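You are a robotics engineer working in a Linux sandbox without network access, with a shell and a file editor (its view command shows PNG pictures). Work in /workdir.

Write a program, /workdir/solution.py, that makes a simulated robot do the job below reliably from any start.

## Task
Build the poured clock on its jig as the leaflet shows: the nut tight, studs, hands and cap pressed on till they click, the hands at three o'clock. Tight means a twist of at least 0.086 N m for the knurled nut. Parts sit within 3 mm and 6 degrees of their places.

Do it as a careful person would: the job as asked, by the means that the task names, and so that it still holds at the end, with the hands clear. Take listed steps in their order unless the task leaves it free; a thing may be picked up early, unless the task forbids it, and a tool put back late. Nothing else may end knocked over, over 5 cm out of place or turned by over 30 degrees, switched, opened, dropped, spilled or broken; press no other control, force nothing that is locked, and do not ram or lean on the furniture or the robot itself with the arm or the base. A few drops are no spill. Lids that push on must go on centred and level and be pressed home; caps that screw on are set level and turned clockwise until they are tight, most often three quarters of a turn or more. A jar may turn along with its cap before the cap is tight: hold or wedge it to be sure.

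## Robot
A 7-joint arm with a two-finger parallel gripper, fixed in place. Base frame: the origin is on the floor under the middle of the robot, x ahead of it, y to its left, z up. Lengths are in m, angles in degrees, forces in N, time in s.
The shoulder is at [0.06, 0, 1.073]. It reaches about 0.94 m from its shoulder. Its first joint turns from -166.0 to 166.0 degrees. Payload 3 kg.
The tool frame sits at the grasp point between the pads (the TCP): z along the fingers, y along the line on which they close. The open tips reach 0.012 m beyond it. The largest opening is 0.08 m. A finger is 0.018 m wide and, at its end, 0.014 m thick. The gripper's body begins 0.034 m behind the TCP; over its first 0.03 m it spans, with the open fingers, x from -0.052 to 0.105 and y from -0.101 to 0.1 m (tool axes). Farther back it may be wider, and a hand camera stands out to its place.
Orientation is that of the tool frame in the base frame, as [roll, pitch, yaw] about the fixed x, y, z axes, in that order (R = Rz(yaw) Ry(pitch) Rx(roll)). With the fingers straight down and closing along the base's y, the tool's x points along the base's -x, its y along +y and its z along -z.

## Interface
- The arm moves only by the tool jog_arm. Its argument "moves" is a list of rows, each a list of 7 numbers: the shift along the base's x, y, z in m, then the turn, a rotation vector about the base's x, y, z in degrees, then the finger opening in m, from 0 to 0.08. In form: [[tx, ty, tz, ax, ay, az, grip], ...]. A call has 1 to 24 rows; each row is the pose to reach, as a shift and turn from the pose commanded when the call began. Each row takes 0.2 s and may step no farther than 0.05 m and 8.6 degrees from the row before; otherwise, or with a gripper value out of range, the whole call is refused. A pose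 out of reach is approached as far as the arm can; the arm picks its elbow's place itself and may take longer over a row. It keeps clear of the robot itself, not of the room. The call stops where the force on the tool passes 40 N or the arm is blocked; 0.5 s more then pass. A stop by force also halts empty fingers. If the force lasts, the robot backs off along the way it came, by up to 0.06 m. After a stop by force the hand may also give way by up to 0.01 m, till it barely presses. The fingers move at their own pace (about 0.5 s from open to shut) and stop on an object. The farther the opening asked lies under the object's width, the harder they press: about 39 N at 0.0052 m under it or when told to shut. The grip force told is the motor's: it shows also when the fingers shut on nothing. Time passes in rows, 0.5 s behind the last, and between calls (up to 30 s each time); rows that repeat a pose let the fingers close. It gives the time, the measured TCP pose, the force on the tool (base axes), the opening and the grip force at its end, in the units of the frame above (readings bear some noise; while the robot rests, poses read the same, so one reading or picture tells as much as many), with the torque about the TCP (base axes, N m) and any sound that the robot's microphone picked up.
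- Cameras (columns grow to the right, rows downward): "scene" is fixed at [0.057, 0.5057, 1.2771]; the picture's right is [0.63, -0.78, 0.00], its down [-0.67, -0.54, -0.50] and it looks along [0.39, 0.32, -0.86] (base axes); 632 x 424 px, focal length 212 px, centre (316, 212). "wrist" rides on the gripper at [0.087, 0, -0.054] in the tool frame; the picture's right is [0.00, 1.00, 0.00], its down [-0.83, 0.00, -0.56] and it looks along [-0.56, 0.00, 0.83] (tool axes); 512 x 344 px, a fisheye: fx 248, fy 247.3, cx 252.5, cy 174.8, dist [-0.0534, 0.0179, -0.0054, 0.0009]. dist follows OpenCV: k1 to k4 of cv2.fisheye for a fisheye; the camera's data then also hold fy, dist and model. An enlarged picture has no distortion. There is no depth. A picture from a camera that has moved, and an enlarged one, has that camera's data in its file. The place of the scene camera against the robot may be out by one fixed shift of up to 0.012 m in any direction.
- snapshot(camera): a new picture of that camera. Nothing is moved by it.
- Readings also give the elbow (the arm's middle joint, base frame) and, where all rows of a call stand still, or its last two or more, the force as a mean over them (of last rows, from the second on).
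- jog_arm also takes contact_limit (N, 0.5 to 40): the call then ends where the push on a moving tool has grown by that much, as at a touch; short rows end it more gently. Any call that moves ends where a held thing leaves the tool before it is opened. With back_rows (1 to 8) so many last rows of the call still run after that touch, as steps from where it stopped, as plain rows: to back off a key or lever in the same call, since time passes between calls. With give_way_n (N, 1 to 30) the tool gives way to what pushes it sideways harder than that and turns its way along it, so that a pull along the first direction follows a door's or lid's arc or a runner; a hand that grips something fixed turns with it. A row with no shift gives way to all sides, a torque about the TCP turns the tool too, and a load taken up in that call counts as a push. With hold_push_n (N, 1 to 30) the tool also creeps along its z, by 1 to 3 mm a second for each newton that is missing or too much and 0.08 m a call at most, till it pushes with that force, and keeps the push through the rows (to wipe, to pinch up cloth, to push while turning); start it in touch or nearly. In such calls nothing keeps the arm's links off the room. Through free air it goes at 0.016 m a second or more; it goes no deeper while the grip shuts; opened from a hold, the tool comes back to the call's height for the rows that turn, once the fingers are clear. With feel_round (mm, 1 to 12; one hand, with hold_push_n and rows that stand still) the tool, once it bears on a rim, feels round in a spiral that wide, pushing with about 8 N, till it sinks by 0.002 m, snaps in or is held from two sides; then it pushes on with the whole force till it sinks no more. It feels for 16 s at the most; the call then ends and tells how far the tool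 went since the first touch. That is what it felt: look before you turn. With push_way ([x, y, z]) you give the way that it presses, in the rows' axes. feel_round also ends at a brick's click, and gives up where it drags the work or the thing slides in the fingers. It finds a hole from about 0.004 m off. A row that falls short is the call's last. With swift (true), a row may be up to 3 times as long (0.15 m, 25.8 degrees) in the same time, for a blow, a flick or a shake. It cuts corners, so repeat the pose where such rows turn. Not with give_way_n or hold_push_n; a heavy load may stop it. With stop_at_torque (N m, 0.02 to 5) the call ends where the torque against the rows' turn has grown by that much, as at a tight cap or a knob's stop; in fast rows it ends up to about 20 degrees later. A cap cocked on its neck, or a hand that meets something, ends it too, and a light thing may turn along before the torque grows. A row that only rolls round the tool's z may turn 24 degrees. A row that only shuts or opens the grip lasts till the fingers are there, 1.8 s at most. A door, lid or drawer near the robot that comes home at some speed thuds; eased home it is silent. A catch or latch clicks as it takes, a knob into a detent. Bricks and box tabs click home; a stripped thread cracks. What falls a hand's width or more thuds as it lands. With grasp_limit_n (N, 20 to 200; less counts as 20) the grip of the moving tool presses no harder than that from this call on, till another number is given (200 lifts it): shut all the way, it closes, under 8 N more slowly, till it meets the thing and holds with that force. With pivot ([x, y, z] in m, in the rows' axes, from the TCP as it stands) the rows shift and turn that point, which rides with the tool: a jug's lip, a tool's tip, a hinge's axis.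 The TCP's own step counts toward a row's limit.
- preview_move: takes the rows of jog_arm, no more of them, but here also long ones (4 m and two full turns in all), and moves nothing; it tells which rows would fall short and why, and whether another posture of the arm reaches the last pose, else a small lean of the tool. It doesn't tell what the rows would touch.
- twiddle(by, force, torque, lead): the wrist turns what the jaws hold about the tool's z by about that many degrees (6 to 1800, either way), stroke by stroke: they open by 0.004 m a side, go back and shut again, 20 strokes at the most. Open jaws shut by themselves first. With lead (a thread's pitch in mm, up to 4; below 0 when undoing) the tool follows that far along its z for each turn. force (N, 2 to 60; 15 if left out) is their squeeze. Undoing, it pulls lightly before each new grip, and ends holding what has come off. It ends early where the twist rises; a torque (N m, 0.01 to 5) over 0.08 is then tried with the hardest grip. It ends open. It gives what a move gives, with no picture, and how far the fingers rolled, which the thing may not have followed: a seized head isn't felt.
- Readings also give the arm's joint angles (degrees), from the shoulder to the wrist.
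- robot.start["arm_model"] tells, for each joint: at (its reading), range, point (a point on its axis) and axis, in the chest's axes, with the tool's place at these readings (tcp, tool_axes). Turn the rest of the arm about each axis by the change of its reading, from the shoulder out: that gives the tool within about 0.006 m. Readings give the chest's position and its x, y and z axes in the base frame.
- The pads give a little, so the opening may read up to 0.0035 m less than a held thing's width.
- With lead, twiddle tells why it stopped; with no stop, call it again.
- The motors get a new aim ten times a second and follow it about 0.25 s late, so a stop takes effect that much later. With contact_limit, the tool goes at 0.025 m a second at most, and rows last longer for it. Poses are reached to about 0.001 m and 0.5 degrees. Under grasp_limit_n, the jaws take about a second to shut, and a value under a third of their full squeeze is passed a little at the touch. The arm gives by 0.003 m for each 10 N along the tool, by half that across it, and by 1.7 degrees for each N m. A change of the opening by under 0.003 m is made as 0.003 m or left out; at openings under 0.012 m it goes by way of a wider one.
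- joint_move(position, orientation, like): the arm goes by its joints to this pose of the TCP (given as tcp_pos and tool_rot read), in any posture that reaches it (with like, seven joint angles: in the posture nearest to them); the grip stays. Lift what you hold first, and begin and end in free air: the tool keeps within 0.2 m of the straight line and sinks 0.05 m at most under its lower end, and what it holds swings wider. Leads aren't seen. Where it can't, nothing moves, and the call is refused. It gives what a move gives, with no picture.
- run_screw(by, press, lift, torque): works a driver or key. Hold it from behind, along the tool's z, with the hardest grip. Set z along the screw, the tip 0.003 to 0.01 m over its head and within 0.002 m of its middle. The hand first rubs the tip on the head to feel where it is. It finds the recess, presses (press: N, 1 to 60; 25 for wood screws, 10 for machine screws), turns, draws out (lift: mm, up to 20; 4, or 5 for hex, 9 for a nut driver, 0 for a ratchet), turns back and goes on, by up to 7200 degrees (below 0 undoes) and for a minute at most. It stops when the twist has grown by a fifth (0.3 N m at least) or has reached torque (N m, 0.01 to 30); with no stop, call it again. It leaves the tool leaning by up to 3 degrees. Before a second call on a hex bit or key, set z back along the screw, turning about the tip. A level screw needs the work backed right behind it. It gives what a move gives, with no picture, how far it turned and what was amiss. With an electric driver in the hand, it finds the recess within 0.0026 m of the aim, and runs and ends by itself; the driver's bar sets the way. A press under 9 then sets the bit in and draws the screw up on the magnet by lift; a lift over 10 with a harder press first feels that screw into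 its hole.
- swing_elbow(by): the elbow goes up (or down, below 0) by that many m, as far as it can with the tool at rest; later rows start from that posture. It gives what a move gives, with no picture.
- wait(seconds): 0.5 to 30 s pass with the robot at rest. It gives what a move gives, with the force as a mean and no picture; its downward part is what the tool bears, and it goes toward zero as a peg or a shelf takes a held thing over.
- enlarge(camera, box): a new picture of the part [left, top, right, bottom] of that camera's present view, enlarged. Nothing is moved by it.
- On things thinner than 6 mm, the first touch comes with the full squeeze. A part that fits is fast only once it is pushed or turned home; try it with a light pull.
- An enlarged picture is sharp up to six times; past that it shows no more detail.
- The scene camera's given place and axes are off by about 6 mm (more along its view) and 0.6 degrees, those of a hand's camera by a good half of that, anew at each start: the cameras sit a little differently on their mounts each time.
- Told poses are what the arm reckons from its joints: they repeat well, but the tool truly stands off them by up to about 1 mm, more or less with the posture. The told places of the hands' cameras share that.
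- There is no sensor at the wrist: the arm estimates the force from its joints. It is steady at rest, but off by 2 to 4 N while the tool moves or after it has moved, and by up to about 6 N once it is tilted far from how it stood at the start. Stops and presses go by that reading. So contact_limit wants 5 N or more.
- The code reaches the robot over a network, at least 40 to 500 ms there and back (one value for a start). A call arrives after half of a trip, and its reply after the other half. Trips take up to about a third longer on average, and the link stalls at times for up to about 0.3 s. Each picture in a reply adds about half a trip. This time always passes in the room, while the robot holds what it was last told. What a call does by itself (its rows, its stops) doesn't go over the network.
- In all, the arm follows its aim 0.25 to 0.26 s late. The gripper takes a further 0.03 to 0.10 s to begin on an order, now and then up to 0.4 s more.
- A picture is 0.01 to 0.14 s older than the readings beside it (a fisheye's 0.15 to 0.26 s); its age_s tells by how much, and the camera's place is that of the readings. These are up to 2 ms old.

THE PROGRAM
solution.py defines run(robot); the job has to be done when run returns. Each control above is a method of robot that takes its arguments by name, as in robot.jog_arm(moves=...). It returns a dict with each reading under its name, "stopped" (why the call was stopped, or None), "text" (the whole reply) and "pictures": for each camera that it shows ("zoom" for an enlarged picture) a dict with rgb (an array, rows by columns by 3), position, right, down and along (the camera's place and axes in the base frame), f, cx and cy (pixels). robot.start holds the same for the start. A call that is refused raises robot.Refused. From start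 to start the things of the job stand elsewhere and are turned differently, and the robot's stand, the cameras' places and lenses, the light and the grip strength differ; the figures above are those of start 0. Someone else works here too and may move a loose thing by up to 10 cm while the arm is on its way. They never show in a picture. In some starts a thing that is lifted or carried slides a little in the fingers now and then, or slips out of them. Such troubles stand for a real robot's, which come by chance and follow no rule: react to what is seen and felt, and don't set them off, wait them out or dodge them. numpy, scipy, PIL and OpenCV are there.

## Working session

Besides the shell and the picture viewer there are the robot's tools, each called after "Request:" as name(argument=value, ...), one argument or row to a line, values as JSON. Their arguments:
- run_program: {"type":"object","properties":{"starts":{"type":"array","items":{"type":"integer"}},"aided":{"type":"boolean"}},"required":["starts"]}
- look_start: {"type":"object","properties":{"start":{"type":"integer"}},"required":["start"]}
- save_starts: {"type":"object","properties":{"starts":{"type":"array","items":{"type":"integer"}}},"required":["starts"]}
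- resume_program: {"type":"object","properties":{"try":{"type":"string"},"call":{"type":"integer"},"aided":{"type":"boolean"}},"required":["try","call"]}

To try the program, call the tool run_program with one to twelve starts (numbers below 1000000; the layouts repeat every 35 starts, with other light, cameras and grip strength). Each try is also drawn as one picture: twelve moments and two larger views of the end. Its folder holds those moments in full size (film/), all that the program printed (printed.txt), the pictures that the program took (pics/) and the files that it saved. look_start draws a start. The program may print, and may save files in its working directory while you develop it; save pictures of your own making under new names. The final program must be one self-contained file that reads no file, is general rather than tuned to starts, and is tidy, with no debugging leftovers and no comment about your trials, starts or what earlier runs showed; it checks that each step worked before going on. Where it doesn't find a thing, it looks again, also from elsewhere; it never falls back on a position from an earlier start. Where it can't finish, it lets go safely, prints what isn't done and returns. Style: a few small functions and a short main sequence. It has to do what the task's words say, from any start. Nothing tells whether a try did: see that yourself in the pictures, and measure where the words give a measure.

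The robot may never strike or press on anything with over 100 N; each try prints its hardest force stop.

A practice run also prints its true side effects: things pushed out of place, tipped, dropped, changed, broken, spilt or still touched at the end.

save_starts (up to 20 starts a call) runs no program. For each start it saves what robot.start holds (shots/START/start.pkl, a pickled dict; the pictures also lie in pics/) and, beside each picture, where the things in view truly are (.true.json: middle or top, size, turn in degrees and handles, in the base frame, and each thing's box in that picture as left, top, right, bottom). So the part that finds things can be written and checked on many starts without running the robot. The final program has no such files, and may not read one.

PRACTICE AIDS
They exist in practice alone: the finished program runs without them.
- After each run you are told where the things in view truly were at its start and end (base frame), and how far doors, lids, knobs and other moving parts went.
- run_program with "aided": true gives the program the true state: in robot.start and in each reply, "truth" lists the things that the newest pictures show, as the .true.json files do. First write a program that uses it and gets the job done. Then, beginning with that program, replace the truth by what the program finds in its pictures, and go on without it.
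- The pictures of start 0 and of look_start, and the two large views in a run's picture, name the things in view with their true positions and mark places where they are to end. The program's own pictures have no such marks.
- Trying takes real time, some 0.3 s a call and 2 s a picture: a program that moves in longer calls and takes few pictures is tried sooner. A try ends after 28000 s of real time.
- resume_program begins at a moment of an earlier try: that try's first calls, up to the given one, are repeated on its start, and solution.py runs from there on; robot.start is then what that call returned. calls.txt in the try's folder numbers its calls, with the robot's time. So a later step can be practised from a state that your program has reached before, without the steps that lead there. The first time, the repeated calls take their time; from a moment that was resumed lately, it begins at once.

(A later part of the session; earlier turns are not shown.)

Request:
run_program(
  starts=[73,75,76,82,83,85,86,87,90,98,99,100],
  aided=true,
)

```text
start 73: the program ran to its end; ended at 2826 s after 1408 calls; force stops 1, the hardest at 40 N; side effects: none; picture: runs/042_start73/film.png
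truly, at the start (base frame, m): clock movement middle [0.475, 0.019, 0.769], turned 11.0 degrees; heart clock face middle [0.642, 0.358, 0.776], turned -73.0 degrees; rubber washer middle [0.488, -0.174, 0.758], turned 88.0 degrees; brass washer middle [0.486, -0.234, 0.758], turned 88.0 degrees; gold hour stud middle [0.594, 0.05, 0.748], turned 134.0 degrees; gold hour stud middle [0.555, -0.039, 0.755], turned 89.0 degrees; gold hour stud middle [0.554, -0.072, 0.755], turned 89.0 degrees; gold hour stud middle [0.554, -0.105, 0.755], turned 89.0 degrees; knurled nut middle [0.538, -0.175, 0.761], turned 88.0 degrees; hour hand middle [0.587, -0.189, 0.76], turned -92.0 degrees; minute hand middle [0.634, -0.244, 0.76], turned -92.0 degrees; centre cap middle [0.536, -0.235, 0.763], turned 88.0 degrees; stud rack middle [0.588, -0.056, 0.747], turned -91.0 degrees
truly, at the end (base frame, m): heart clock face middle [0.629, 0.151, 0.781], turned -91.0 degrees; gold hour stud middle [0.695, 0.15, 0.786], turned 78.0 degrees; gold hour stud middle [0.634, 0.091, 0.786], turned 126.0 degrees; gold hour stud middle [0.575, 0.152, 0.786], turned 101.0 degrees; gold hour stud middle [0.636, 0.211, 0.786], turned 76.0 degrees; white hour stud middle [0.686, 0.12, 0.786], turned 45.0 degrees; white hour stud middle [0.664, 0.098, 0.786], turned 102.0 degrees; white hour stud middle [0.606, 0.203, 0.786], turned -52.0 degrees; white hour stud middle [0.582, 0.121, 0.786], turned -121.0 degrees; white hour stud middle [0.666, 0.202, 0.786], turned 100.0 degrees; white hour stud middle [0.604, 0.099, 0.786], turned 38.0 degrees; white hour stud middle [0.583, 0.181, 0.786], turned -46.0 degrees; knurled nut middle [0.635, 0.151, 0.79], turned 116.0 degrees; hour hand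 middle [0.635, 0.134, 0.8], turned -91.0 degrees; minute hand middle [0.659, 0.15, 0.807], turned -91.0 degrees; centre cap middle [0.635, 0.151, 0.816], turned 133.0 degrees
[535] set_stud: it did not find its way in
[1148] set_stud: no white stud was found
[1251] set_stud: no white stud was found
[1255] GAVE UP set_stud failed again and again

start 75: the program ran to its end; ended at 441 s after 336 calls; force stops 0; side effects: none; picture: runs/042_start75/film.png
truly, at the start (base frame, m): clock movement middle [0.192, 0.476, 0.769], turned 17.0 degrees; heart clock face middle [0.063, 0.765, 0.776], turned -48.0 degrees; rubber washer middle [0.42, 0.262, 0.758], turned 126.0 degrees; gold hour stud middle [0.379, 0.471, 0.755], turned 131.0 degrees; gold hour stud middle [0.401, 0.447, 0.755], turned 131.0 degrees; gold hour stud middle [0.423, 0.422, 0.755], turned 131.0 degrees; gold hour stud middle [0.444, 0.397, 0.755], turned 131.0 degrees; knurled nut middle [0.46, 0.292, 0.761], turned 126.0 degrees; hour hand middle [0.507, 0.312, 0.76], turned -54.0 degrees; minute hand middle [0.578, 0.297, 0.76], turned -54.0 degrees; stud rack middle [0.437, 0.456, 0.747], turned -49.0 degrees; face rest middle [0.068, 0.769, 0.756], turned -42.0 degrees
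truly, at the end (base frame, m): clock movement middle [0.303, 0.58, 0.792], turned -58.0 degrees; heart clock face middle [0.063, 0.765, 0.776], turned -48.0 degrees; rubber washer middle [0.42, 0.262, 0.758], turned 126.0 degrees; gold hour stud middle [0.379, 0.471, 0.755], turned 131.0 degrees; gold hour stud middle [0.401, 0.447, 0.755], turned 131.0 degrees; gold hour stud middle [0.423, 0.422, 0.755], turned 131.0 degrees; gold hour stud middle [0.444, 0.397, 0.755], turned 131.0 degrees; white hour stud middle [0.405, 0.665, 0.748], turned -121.0 degrees; white hour stud middle [0.483, 0.536, 0.748], turned 45.0 degrees; white hour stud middle [0.36, 0.435, 0.748], turned 143.0 degrees; white hour stud middle [0.337, 0.502, 0.766], turned 61.0 degrees; white hour stud middle [0.474, 0.615, 0.748], turned -6.0 degrees; white hour stud middle [0.453, 0.637, 0.748], turned -139.0 degrees; white hour stud middle [0.523, 0.572, 0.748], turned 167.0 degrees; white hour stud middle [0.616, 0.45, 0.748], turned -180.0 degrees; knurled nut middle [0.46, 0.292, 0.761], turned 126.0 degrees
[204] seat_movement: no movement was found
[323] seat_movement: no movement was found
[334] Stopped at the movement: seat_movement failed again and again. Not done: the movement, clearing the jig, the r

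start 76: the program ran to its end; ended at 2276 s after 1117 calls; force stops 1, the hardest at 40 N; side effects: none; picture: runs/042_start76/film.png
truly, at the start (base frame, m): clock movement middle [0.472, 0.307, 0.769], turned 146.0 degrees; heart clock face middle [0.578, 0.503, 0.776], turned -91.0 degrees; rubber washer middle [0.45, -0.115, 0.758], turned 87.0 degrees; brass washer middle [0.447, -0.175, 0.758], turned 87.0 degrees; gold hour stud middle [0.496, 0.092, 0.748], turned 155.0 degrees; gold hour stud middle [0.593, 0.099, 0.748], turned -41.0 degrees; gold hour stud middle [0.622, -0.017, 0.755], turned 90.0 degrees; gold hour stud middle [0.622, -0.05, 0.755], turned 90.0 degrees; white hour stud middle [0.655, -0.016, 0.755], turned 90.0 degrees; white hour stud middle [0.655, -0.049, 0.755], turned 90.0 degrees; white hour stud middle [0.688, -0.049, 0.755], turned 90.0 degrees; knurled nut middle [0.5, -0.118, 0.761], turned 87.0 degrees; hour hand middle [0.55, -0.132, 0.76], turned -93.0 degrees; minute hand middle [0.595, -0.188, 0.76], turned -93.0 degrees; centre cap middle [0.497, -0.178, 0.763], turned 87.0 degrees; stud rack middle [0.655, 0.0, 0.747], turned -90.0 degrees
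truly, at the end (base frame, m): heart clock face middle [0.629, 0.199, 0.781], turned -91.0 degrees; gold hour stud middle [0.634, 0.139, 0.786], turned 144.0 degrees; gold hour stud middle [0.635, 0.259, 0.786], turned -18.0 degrees; gold hour stud middle [0.695, 0.198, 0.786], turned 135.0 degrees; gold hour stud middle [0.575, 0.199, 0.786], turned 122.0 degrees; white hour stud middle [0.583, 0.229, 0.786], turned 163.0 degrees; white hour stud middle [0.664, 0.146, 0.786], turned 125.0 degrees; white hour stud middle [0.686, 0.168, 0.786], turned 121.0 degrees; white hour stud middle [0.665, 0.25, 0.786], turned -131.0 degrees; white hour stud middle [0.605, 0.251, 0.786], turned 157.0 degrees; white hour stud middle [0.582, 0.169, 0.786], turned -180.0 degrees; white hour stud middle [0.687, 0.228, 0.786], turned 65.0 degrees; white hour stud middle [0.604, 0.147, 0.786], turned 91.0 degrees; knurled nut middle [0.634, 0.199, 0.79], turned 110.0 degrees; hour hand middle [0.634, 0.183, 0.8], turned -91.0 degrees; minute hand middle [0.658, 0.2, 0.807], turned -88.0 degrees
[86] seat_movement: it is not down in the nest
[95] seat_movement: it is not down in the nest
[194] clear_studs: it is no longer where it was

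start 82: the program ran to its end; ended at 732 s after 340 calls; force stops 0; side effects: none; picture: runs/042_start82/film.png
truly, at the start (base frame, m): clock movement middle [-0.002, 0.697, 0.769], turned 64.0 degrees; heart clock face middle [0.146, 0.796, 0.776], turned -47.0 degrees; rubber washer middle [0.382, 0.247, 0.758], turned 138.0 degrees; knurled nut middle [0.415, 0.285, 0.761], turned 138.0 degrees; hour hand middle [0.457, 0.314, 0.76], turned -42.0 degrees; minute hand middle [0.53, 0.314, 0.76], turned -42.0 degrees; face rest middle [0.15, 0.8, 0.756], turned -41.0 degrees
truly, at the end (base frame, m): clock movement middle [0.279, 0.633, 0.787], turned -45.0 degrees; heart clock face middle [0.146, 0.796, 0.776], turned -47.0 degrees; rubber washer middle [0.305, 0.531, 0.752], turned 101.0 degrees; gold hour stud middle [0.345, 0.497, 0.755], turned 128.0 degrees; gold hour stud middle [0.365, 0.471, 0.755], turned 128.0 degrees; gold hour stud middle [0.144, 0.5, 0.748], turned -45.0 degrees; white hour stud middle [0.387, 0.446, 0.755], turned -143.0 degrees; white hour stud middle [0.392, 0.492, 0.755], turned 167.0 degrees; white hour stud middle [0.468, 0.621, 0.748], turned -14.0 degrees; knurled nut middle [0.415, 0.285, 0.761], turned 138.0 degrees; hour hand middle [0.457, 0.314, 0.76], turned -42.0 degrees; minute hand middle [0.53, 0.314, 0.76], turned -42.0 degrees; stud rack middle [0.402, 0.478, 0.747], turned -52.0 degrees; parts board middle [0.46, 0.29, 0.75], turned -42.0 degrees; clock leaflet middle [0.474, 0.816, 0.873], turned -42.0 degrees; face rest middle [0.15, 0.8, 0.756], turned -41.0 degrees
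[293] put_washer: the fingers met something
[307] put_washer: the fingers met something
[321] put_washer: the fingers met something
[336] put_washer: the fingers met something
[338] Stopped at the rubber washer: put_washer failed again and again. Not done: the rubber washer, the face, seatin

start 83: the program ran to its end; ended at 2580 s after 1366 calls; force stops 3, the hardest at 47 N; side effects: none; picture: runs/042_start83/film.png
truly, at the start (base frame, m): clock movement middle [0.104, 0.485, 0.769], turned -84.0 degrees; heart clock face middle [0.028, 0.738, 0.776], turned -83.0 degrees; rubber washer middle [0.344, 0.264, 0.758], turned 132.0 degrees; brass washer middle [0.384, 0.22, 0.758], turned 132.0 degrees; gold hour stud middle [0.275, 0.489, 0.748], turned -92.0 degrees; gold hour stud middle [0.267, 0.377, 0.748], turned -164.0 degrees; gold hour stud middle [0.333, 0.416, 0.748], turned -4.0 degrees; gold hour stud middle [0.404, 0.405, 0.755], turned 135.0 degrees; white hour stud middle [0.357, 0.498, 0.755], turned 135.0 degrees; white hour stud middle [0.332, 0.555, 0.748], turned 167.0 degrees; white hour stud middle [0.404, 0.451, 0.755], turned 135.0 degrees; white hour stud middle [0.427, 0.428, 0.755], turned 135.0 degrees; white hour stud middle [0.371, 0.618, 0.748], turned 3.0 degrees; white hour stud middle [0.419, 0.573, 0.748], turned -138.0 degrees; white hour stud middle [0.427, 0.475, 0.755], turned 135.0 degrees; white hour stud middle [0.451, 0.451, 0.755], turned 135.0 degrees
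truly, at the end (base frame, m): heart clock face middle [0.234, 0.587, 0.781], turned -47.0 degrees; gold hour stud middle [0.282, 0.632, 0.786], turned 93.0 degrees; gold hour stud middle [0.194, 0.55, 0.786], turned -97.0 degrees; gold hour stud middle [0.197, 0.635, 0.786], turned -104.0 degrees; gold hour stud middle [0.279, 0.547, 0.786], turned 120.0 degrees; white hour stud middle [0.256, 0.648, 0.786], turned -90.0 degrees; white hour stud middle [0.296, 0.573, 0.786], turned -45.0 degrees; white hour stud middle [0.181, 0.608, 0.786], turned 51.0 degrees; white hour stud middle [0.221, 0.533, 0.786], turned -74.0 degrees; white hour stud middle [0.225, 0.649, 0.786], turned -97.0 degrees; white hour stud middle [0.18, 0.577, 0.786], turned -121.0 degrees; white hour stud middle [0.297, 0.604, 0.786], turned 164.0 degrees; white hour stud middle [0.252, 0.532, 0.786], turned 156.0 degrees; knurled nut middle [0.237, 0.591, 0.79], turned 169.0 degrees; hour hand middle [0.247, 0.577, 0.797], turned -56.0 degrees; minute hand middle [0.254, 0.607, 0.807], turned -46.0 degrees
[164] clear_studs: it slipped out of the fingers
[310] clear_studs: it slipped out of the fingers
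[1313] set_hand: it is not in the fingers

start 85: the program ran to its end; ended at 2396 s after 1103 calls; force stops 1, the hardest at 40 N; side effects: none; picture: runs/042_start85/film.png
truly, at the start (base frame, m): clock movement middle [0.167, 0.394, 0.769], turned -14.0 degrees; heart clock face middle [-0.035, 0.745, 0.776], turned -44.0 degrees; rubber washer middle [0.309, 0.246, 0.758], turned 140.0 degrees; gold hour stud middle [0.263, 0.475, 0.755], turned 135.0 degrees; gold hour stud middle [0.269, 0.338, 0.748], turned 81.0 degrees; knurled nut middle [0.342, 0.284, 0.761], turned 140.0 degrees; hour hand middle [0.383, 0.315, 0.76], turned -40.0 degrees; minute hand middle [0.455, 0.317, 0.76], turned -40.0 degrees; face rest middle [-0.031, 0.749, 0.756], turned -38.0 degrees
truly, at the end (base frame, m): heart clock face middle [0.163, 0.587, 0.781], turned -47.0 degrees; gold hour stud middle [0.211, 0.632, 0.786], turned 138.0 degrees; gold hour stud middle [0.208, 0.548, 0.786], turned -64.0 degrees; gold hour stud middle [0.123, 0.551, 0.786], turned 81.0 degrees; gold hour stud middle [0.126, 0.635, 0.786], turned -127.0 degrees; white hour stud middle [0.11, 0.609, 0.786], turned -118.0 degrees; white hour stud middle [0.109, 0.578, 0.786], turned 22.0 degrees; white hour stud middle [0.225, 0.574, 0.786], turned 96.0 degrees; white hour stud middle [0.181, 0.533, 0.786], turned 134.0 degrees; white hour stud middle [0.185, 0.649, 0.786], turned 57.0 degrees; white hour stud middle [0.15, 0.534, 0.786], turned 168.0 degrees; white hour stud middle [0.226, 0.605, 0.786], turned 151.0 degrees; white hour stud middle [0.154, 0.65, 0.786], turned 113.0 degrees; knurled nut middle [0.166, 0.591, 0.79], turned 168.0 degrees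; hour hand middle [0.178, 0.579, 0.8], turned -47.0 degrees; minute hand middle [0.184, 0.606, 0.805], turned 130.0 degrees
[964] set_hand: the fingers met something

start 86: the program ran to its end; ended at 2220 s after 1093 calls; force stops 1, the hardest at 40 N; side effects: none; picture: runs/042_start86/film.png
truly, at the start (base frame, m): clock movement middle [0.428, 0.531, 0.769], turned -51.0 degrees; heart clock face middle [0.598, 0.519, 0.776], turned -88.0 degrees; rubber washer middle [0.419, -0.063, 0.758], turned 89.0 degrees; brass washer middle [0.418, -0.123, 0.758], turned 89.0 degrees; gold hour stud middle [0.447, 0.093, 0.755], turned 89.0 degrees; gold hour stud middle [0.447, 0.06, 0.755], turned 89.0 degrees; gold hour stud middle [0.446, 0.027, 0.755], turned 89.0 degrees; gold hour stud middle [0.446, -0.006, 0.755], turned 89.0 degrees; white hour stud middle [0.479, 0.027, 0.755], turned 89.0 degrees; white hour stud middle [0.556, 0.076, 0.748], turned 32.0 degrees; knurled nut middle [0.469, -0.064, 0.761], turned 89.0 degrees; hour hand middle [0.519, -0.076, 0.76], turned -91.0 degrees; minute hand middle [0.567, -0.13, 0.76], turned -91.0 degrees; centre cap middle [0.468, -0.124, 0.763], turned 89.0 degrees; stud rack middle [0.479, 0.043, 0.747], turned -91.0 degrees; parts board middle [0.502, -0.094, 0.75], turned -91.0 degrees
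truly, at the end (base frame, m): heart clock face middle [0.579, 0.251, 0.781], turned -92.0 degrees; gold hour stud middle [0.584, 0.191, 0.786], turned 89.0 degrees; gold hour stud middle [0.645, 0.249, 0.786], turned -41.0 degrees; gold hour stud middle [0.525, 0.252, 0.786], turned -99.0 degrees; gold hour stud middle [0.587, 0.31, 0.786], turned 148.0 degrees; white hour stud middle [0.534, 0.282, 0.786], turned -121.0 degrees; white hour stud middle [0.533, 0.222, 0.786], turned 18.0 degrees; white hour stud middle [0.554, 0.199, 0.786], turned 121.0 degrees; white hour stud middle [0.614, 0.198, 0.786], turned 15.0 degrees; white hour stud middle [0.557, 0.303, 0.786], turned -158.0 degrees; white hour stud middle [0.637, 0.219, 0.786], turned 97.0 degrees; white hour stud middle [0.617, 0.302, 0.786], turned 103.0 degrees; white hour stud middle [0.638, 0.279, 0.786], turned 165.0 degrees; knurled nut middle [0.586, 0.251, 0.79], turned 107.0 degrees; hour hand middle [0.585, 0.234, 0.8], turned -93.0 degrees; minute hand middle [0.609, 0.25, 0.807], turned -92.0 degrees
[886] set_hand: the fingers met something
[907] set_hand: it is not in the fingers
[1048] set_cap: the fingers met something
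[1061] set_cap: the fingers met something
[1076] set_cap: the fingers met something
[1089] set_cap: the fingers met something
[1091] Stopped at the cap: set_cap failed again and again. Not done: the cap

start 87: the program ran to its end; ended at 3128 s after 1430 calls; force stops 1, the hardest at 40 N; side effects: none; picture: runs/042_start87/film.png
truly, at the start (base frame, m): clock movement middle [0.168, 0.56, 0.769], turned -135.0 degrees; heart clock face middle [0.078, 0.813, 0.776], turned -58.0 degrees; rubber washer middle [0.373, 0.331, 0.758], turned 130.0 degrees; brass washer middle [0.412, 0.285, 0.758], turned 130.0 degrees; gold hour stud middle [0.297, 0.571, 0.748], turned 83.0 degrees; gold hour stud middle [0.356, 0.612, 0.747], turned 45.0 degrees; gold hour stud middle [0.325, 0.465, 0.748], turned -166.0 degrees; gold hour stud middle [0.439, 0.511, 0.755], turned 135.0 degrees; white hour stud middle [0.375, 0.758, 0.748], turned -110.0 degrees; white hour stud middle [0.416, 0.581, 0.755], turned 135.0 degrees; white hour stud middle [0.439, 0.558, 0.755], turned 135.0 degrees; white hour stud middle [0.529, 0.594, 0.748], turned -125.0 degrees; white hour stud middle [0.46, 0.705, 0.748], turned 41.0 degrees; white hour stud middle [0.403, 0.675, 0.748], turned 130.0 degrees; white hour stud middle [0.463, 0.581, 0.755], turned 135.0 degrees; white hour stud middle [0.483, 0.661, 0.748], turned 34.0 degrees
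truly, at the end (base frame, m): heart clock face middle [0.269, 0.693, 0.781], turned -46.0 degrees; gold hour stud middle [0.34, 0.698, 0.791], turned -38.0 degrees; gold hour stud middle [0.361, 0.61, 0.747], turned 42.0 degrees; gold hour stud middle [0.317, 0.739, 0.786], turned -150.0 degrees; gold hour stud middle [0.315, 0.654, 0.786], turned 0.0 degrees; white hour stud middle [0.259, 0.755, 0.786], turned -154.0 degrees; white hour stud middle [0.257, 0.639, 0.786], turned -73.0 degrees; white hour stud middle [0.331, 0.681, 0.786], turned -38.0 degrees; white hour stud middle [0.215, 0.683, 0.786], turned -94.0 degrees; white hour stud middle [0.29, 0.755, 0.786], turned 117.0 degrees; white hour stud middle [0.332, 0.712, 0.786], turned 12.0 degrees; white hour stud middle [0.288, 0.639, 0.786], turned 143.0 degrees; white hour stud middle [0.216, 0.714, 0.786], turned 30.0 degrees; knurled nut middle [0.273, 0.697, 0.79], turned 142.0 degrees; hour hand middle [0.284, 0.685, 0.8], turned -47.0 degrees; minute hand middle [0.29, 0.713, 0.807], turned -46.0 degrees
[240] clear_studs: the fingers met something
[257] clear_studs: the fingers met something
[310] clear_studs: the fingers met something
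[335] clear_studs: the fingers met something
[360] clear_studs: the fingers met something
[362] GAVE UP clear_studs failed again and again
[557] set_stud: the fingers met something
[672] set_stud: the fingers met something
[694] set_stud: the fingers met something
[720] set_stud: the fingers met something
[745] set_stud: the fingers met something
[770] set_stud: the fingers met something
[772] GAVE UP set_stud failed again and again
[793] set_stud: the fingers met something
[818] set_stud: the fingers met something
[843] set_stud: the fingers met something
[868] set_stud: the fingers met something
[893] set_stud: the fingers met something
[895] GAVE UP set_stud failed again and again
[1121] set_stud: it is not in the fingers

start 90: the program ran to its end; ended at 2860 s after 1376 calls; force stops 1, the hardest at 40 N; side effects: none; picture: runs/042_start90/film.png
truly, at the start (base frame, m): clock movement middle [0.128, 0.547, 0.769], turned -75.0 degrees; heart clock face middle [0.06, 0.756, 0.776], turned -32.0 degrees; rubber washer middle [0.531, 0.34, 0.758], turned 133.0 degrees; gold hour stud middle [0.281, 0.372, 0.748], turned -171.0 degrees; knurled nut middle [0.568, 0.374, 0.761], turned 133.0 degrees; hour hand middle [0.612, 0.4, 0.76], turned -47.0 degrees; minute hand middle [0.684, 0.393, 0.76], turned -47.0 degrees; face rest middle [0.063, 0.762, 0.756], turned -26.0 degrees
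truly, at the end (base frame, m): heart clock face middle [0.304, 0.587, 0.781], turned -46.0 degrees; gold hour stud middle [0.351, 0.633, 0.786], turned 59.0 degrees; gold hour stud middle [0.265, 0.549, 0.786], turned 95.0 degrees; gold hour stud middle [0.417, 0.515, 0.748], turned -13.0 degrees; gold hour stud middle [0.35, 0.548, 0.786], turned 177.0 degrees; white hour stud middle [0.294, 0.649, 0.786], turned 131.0 degrees; white hour stud middle [0.393, 0.501, 0.746], turned -8.0 degrees; white hour stud middle [0.292, 0.533, 0.786], turned -82.0 degrees; white hour stud middle [0.318, 0.533, 0.793], turned 9.0 degrees; white hour stud middle [0.251, 0.607, 0.786], turned 31.0 degrees; white hour stud middle [0.25, 0.576, 0.786], turned -178.0 degrees; white hour stud middle [0.325, 0.649, 0.786], turned -35.0 degrees; white hour stud middle [0.161, 0.488, 0.746], turned 58.0 degrees; knurled nut middle [0.308, 0.591, 0.79], turned 137.0 degrees; hour hand middle [0.319, 0.579, 0.8], turned -45.0 degrees; minute hand middle [0.324, 0.608, 0.807], turned -45.0 degrees
[170] clear_studs: the fingers met something
[189] clear_studs: the fingers met something
[208] clear_studs: the fingers met something
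[227] clear_studs: the fingers met something
[246] clear_studs: the fingers met something
[248] GAVE UP clear_studs failed again and again
[528] set_stud: the fingers met something
[549] set_stud: the fingers met something
[570] set_stud: the fingers met something
[591] set_stud: the fingers met something
[612] set_stud: the fingers met something
[614] GAVE UP set_stud failed again and again
[631] set_stud: the fingers met something
[689] set_stud: it slipped out of the fingers
[726] set_stud: the fingers met something
[741] set_stud: the fingers met something
[743] GAVE UP set_stud failed again and again
[754] set_stud: the fingers met something
[769] set_stud: the fingers met something
[784] set_stud: the fingers met something
[799] set_stud: the fingers met something
[814] set_stud: the fingers met something
[816] GAVE UP set_stud failed again and again
[844] set_stud: the fingers met something
[865] set_stud: the fingers met something
[880] set_stud: the fingers met something
[895] set_stud: the fingers met something
[897] GAVE UP set_stud failed again and again
[908] set_stud: the fingers met something
[923] set_stud: the fingers met something
[938] set_stud: the fingers met something
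[1001] set_stud: the fingers met something
[1016] set_stud: the fingers met something
[1031] set_stud: the fingers met something
[1194] set_stud: the fingers met something

start 98: the program ran to its end; ended at 2509 s after 1172 calls; force stops 0; side effects: none; picture: runs/042_start98/film.png
truly, at the start (base frame, m): clock movement middle [0.327, 0.398, 0.769], turned -68.0 degrees; heart clock face middle [0.134, 0.789, 0.776], turned -83.0 degrees; rubber washer middle [0.437, 0.329, 0.758], turned 130.0 degrees; brass washer middle [0.475, 0.283, 0.758], turned 130.0 degrees; gold hour stud middle [0.374, 0.595, 0.755], turned 40.0 degrees; gold hour stud middle [0.417, 0.512, 0.755], turned 129.0 degrees; gold hour stud middle [0.438, 0.486, 0.755], turned 129.0 degrees; gold hour stud middle [0.458, 0.461, 0.755], turned 129.0 degrees; white hour stud middle [0.474, 0.638, 0.748], turned 143.0 degrees; white hour stud middle [0.442, 0.533, 0.755], turned 129.0 degrees; white hour stud middle [0.563, 0.567, 0.748], turned -44.0 degrees; white hour stud middle [0.635, 0.555, 0.748], turned -11.0 degrees; white hour stud middle [0.493, 0.597, 0.748], turned 54.0 degrees; white hour stud middle [0.433, 0.656, 0.748], turned 103.0 degrees; white hour stud middle [0.489, 0.528, 0.755], turned 129.0 degrees; white hour stud middle [0.472, 0.682, 0.748], turned 93.0 degrees
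truly, at the end (base frame, m): heart clock face middle [0.303, 0.656, 0.781], turned -45.0 degrees; gold hour stud middle [0.35, 0.703, 0.786], turned -81.0 degrees; gold hour stud middle [0.35, 0.618, 0.786], turned -27.0 degrees; gold hour stud middle [0.265, 0.703, 0.786], turned 166.0 degrees; gold hour stud middle [0.265, 0.618, 0.786], turned 160.0 degrees; white hour stud middle [0.292, 0.602, 0.786], turned 115.0 degrees; white hour stud middle [0.323, 0.718, 0.786], turned -177.0 degrees; white hour stud middle [0.25, 0.676, 0.786], turned -14.0 degrees; white hour stud middle [0.292, 0.718, 0.786], turned 21.0 degrees; white hour stud middle [0.323, 0.602, 0.786], turned -33.0 degrees; white hour stud middle [0.365, 0.645, 0.786], turned -146.0 degrees; white hour stud middle [0.366, 0.676, 0.786], turned 156.0 degrees; white hour stud middle [0.249, 0.645, 0.786], turned 109.0 degrees; knurled nut middle [0.308, 0.66, 0.79], turned 93.0 degrees; hour hand middle [0.319, 0.649, 0.8], turned -45.0 degrees; minute hand middle [0.407, 0.582, 0.743], turned -47.0 degrees
[1093] set_hand: the fingers met something
[1110] set_hand: the fingers met something
[1127] set_hand: the fingers met something
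[1144] set_hand: the fingers met something
[1146] GAVE UP set_hand failed again and again

start 99: the program ran to its end; ended at 700 s after 410 calls; force stops 0; side effects: none; picture: runs/042_start99/film.png
truly, at the start (base frame, m): clock movement middle [0.095, 0.459, 0.769], turned -174.0 degrees; heart clock face middle [-0.056, 0.812, 0.776], turned -41.0 degrees; rubber washer middle [0.293, 0.334, 0.758], turned 129.0 degrees; brass washer middle [0.331, 0.287, 0.758], turned 129.0 degrees; gold hour stud middle [0.248, 0.541, 0.755], turned 138.0 degrees; gold hour stud middle [0.273, 0.519, 0.755], turned 138.0 degrees; gold hour stud middle [0.297, 0.497, 0.755], turned 138.0 degrees; gold hour stud middle [0.322, 0.475, 0.755], turned 138.0 degrees; white hour stud middle [0.237, 0.746, 0.748], turned 143.0 degrees; white hour stud middle [0.294, 0.544, 0.755], turned 138.0 degrees; white hour stud middle [0.322, 0.666, 0.748], turned 112.0 degrees; white hour stud middle [0.427, 0.541, 0.748], turned -108.0 degrees; white hour stud middle [0.361, 0.683, 0.748], turned 51.0 degrees; white hour stud middle [0.3, 0.713, 0.748], turned 14.0 degrees; white hour stud middle [0.4, 0.653, 0.748], turned -27.0 degrees; white hour stud middle [0.49, 0.529, 0.748], turned -33.0 degrees
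truly, at the end (base frame, m): clock movement middle [0.173, 0.667, 0.787], turned -45.0 degrees; heart clock face middle [0.161, 0.656, 0.781], turned -46.0 degrees; brass washer middle [0.322, 0.303, 0.749], turned -56.0 degrees; gold hour stud middle [0.248, 0.541, 0.755], turned 138.0 degrees; gold hour stud middle [0.273, 0.519, 0.755], turned 138.0 degrees; gold hour stud middle [0.297, 0.497, 0.755], turned 138.0 degrees; white hour stud middle [0.32, 0.522, 0.755], turned 159.0 degrees; white hour stud middle [0.295, 0.544, 0.755], turned 138.0 degrees; white hour stud middle [0.27, 0.565, 0.755], turned 112.0 degrees; white hour stud middle [0.293, 0.59, 0.755], turned -168.0 degrees; white hour stud middle [0.322, 0.475, 0.755], turned 14.0 degrees; white hour stud middle [0.49, 0.529, 0.748], turned -33.0 degrees; knurled nut middle [0.333, 0.365, 0.761], turned 130.0 degrees; hour hand middle [0.379, 0.388, 0.76], turned -50.0 degrees; minute hand middle [0.45, 0.378, 0.76], turned -50.0 degrees; centre cap middle [0.371, 0.319, 0.763], turned 130.0 degrees
[95] seat_movement: it slipped out of the fingers
[367] put_washer: the fingers met something
[380] put_washer: the fingers met something
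[393] put_washer: the fingers met something
[406] put_washer: the fingers met something
[408] Stopped at the brass washer: put_washer failed again and again. Not done: the brass washer, the nut, tightenin

start 100: the program ran to its end; ended at 731 s after 432 calls; force stops 0; side effects: none; picture: runs/042_start100/film.png
truly, at the start (base frame, m): clock movement middle [-0.004, 0.583, 0.769], turned 87.0 degrees; heart clock face middle [0.054, 0.763, 0.776], turned -42.0 degrees; rubber washer middle [0.305, 0.254, 0.758], turned 136.0 degrees; brass washer middle [0.348, 0.213, 0.758], turned 136.0 degrees; gold hour stud middle [0.241, 0.441, 0.755], turned 155.0 degrees; gold hour stud middle [0.271, 0.427, 0.755], turned 155.0 degrees; gold hour stud middle [0.3, 0.413, 0.755], turned 155.0 degrees; gold hour stud middle [0.33, 0.399, 0.755], turned 155.0 degrees; white hour stud middle [0.435, 0.595, 0.748], turned -89.0 degrees; white hour stud middle [0.384, 0.543, 0.748], turned 32.0 degrees; white hour stud middle [0.315, 0.443, 0.755], turned 155.0 degrees; white hour stud middle [0.344, 0.429, 0.755], turned 155.0 degrees; white hour stud middle [0.336, 0.575, 0.748], turned 88.0 degrees; white hour stud middle [0.364, 0.594, 0.748], turned -44.0 degrees; white hour stud middle [0.424, 0.46, 0.748], turned 167.0 degrees; white hour stud middle [0.397, 0.581, 0.748], turned -170.0 degrees
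truly, at the end (base frame, m): clock movement middle [0.209, 0.632, 0.787], turned -45.0 degrees; heart clock face middle [0.197, 0.621, 0.781], turned -45.0 degrees; brass washer middle [0.202, 0.625, 0.786], turned 173.0 degrees; gold hour stud middle [0.241, 0.441, 0.755], turned 155.0 degrees; gold hour stud middle [0.271, 0.427, 0.755], turned 155.0 degrees; gold hour stud middle [0.327, 0.602, 0.748], turned 156.0 degrees; white hour stud middle [0.435, 0.595, 0.748], turned -89.0 degrees; white hour stud middle [0.384, 0.543, 0.748], turned 32.0 degrees; white hour stud middle [0.315, 0.443, 0.755], turned 155.0 degrees; white hour stud middle [0.336, 0.575, 0.748], turned 88.0 degrees; white hour stud middle [0.364, 0.594, 0.748], turned -44.0 degrees; white hour stud middle [0.344, 0.615, 0.748], turned 167.0 degrees; white hour stud middle [0.397, 0.581, 0.748], turned -170.0 degrees; knurled nut middle [0.287, 0.423, 0.767], turned 158.0 degrees; hour hand middle [0.383, 0.318, 0.76], turned -44.0 degrees; minute hand middle [0.455, 0.316, 0.76], turned -44.0 degrees
[127] clear_studs: the fingers met something
[144] clear_studs: the fingers met something
[161] clear_studs: the fingers met something
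[178] clear_studs: the fingers met something
[195] clear_studs: the fingers met something
[197] GAVE UP clear_studs failed again and again
[357] start_nut: no nut was found
[428] start_nut: no nut was found
[431] Stopped at the nut: start_nut failed again and again. Not done: the nut, tightening the nut, finding the holes
```

```bash
cd /workdir; ls; wc -l src/*.py; awk 'length>120' src/*.py | wc -l
```

```text
ba.py
c1.py
c2.py
c3.py
c4.py
c5.py
cal.pkl
cal0.npy
cal0b.npy
devlib.py
e1.py
e2.py
e3.py
ed31.py
ed32.py
ed33.py
ed34.py
ed35.py
ed36.py
ed37.py
ed38.py
ed39.py
ed40.py
ed41.py
ed42.py
ed43.py
ed44.py
ed45.py
edit1.py
ends.py
final.py
g1.py
g2.py
geo.py
ik.py
lay.pkl
lay.py
laytab.py
lg.sh
lib0.py
m1.py
m2.py
m3.py
m4.py
m5.py
m6.py
m7.py
mk.sh
mont.py
off.py
old
pics
prof.py
prof2.py
rs.py
runs
s1.py
s2.py
shots
show.py
solution.py
src
start0
sv.py
t1.py
t2.py
t3.py
t4.py
t42.py
t5.py
t6.py
t7.py
t8.py
t9.py
t_hole.py
t_tilt.py
t_turn.py
u1.py
u2.py
u3.py
u4.py
u5.py
u6.py
u7.py
u8.py
v1.py
v2.py
v3.py
v4.py
v5.py
v6.py
v7.py
v8.py
w1.py
w2.py
w3.py
w4.py
w5.py
w6.py
w7.py
w8.py
x1.py
x10.py
x11.py
x12.py
x2.py
x3.py
x4.py
x5.py
x6.py
x7.py
x8.py
x9.py
x_cap.py
x_drop.py
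x_drop2.py
x_pos.py
x_res.py
y1.py
y2.py
y3.py
y4.py
  242 src/a_base.py
  198 src/b_see.py
  111 src/c_kit.py
  273 src/d_find.py
  238 src/e_handle.py
  308 src/f_steps.py
 1370 total
33
```

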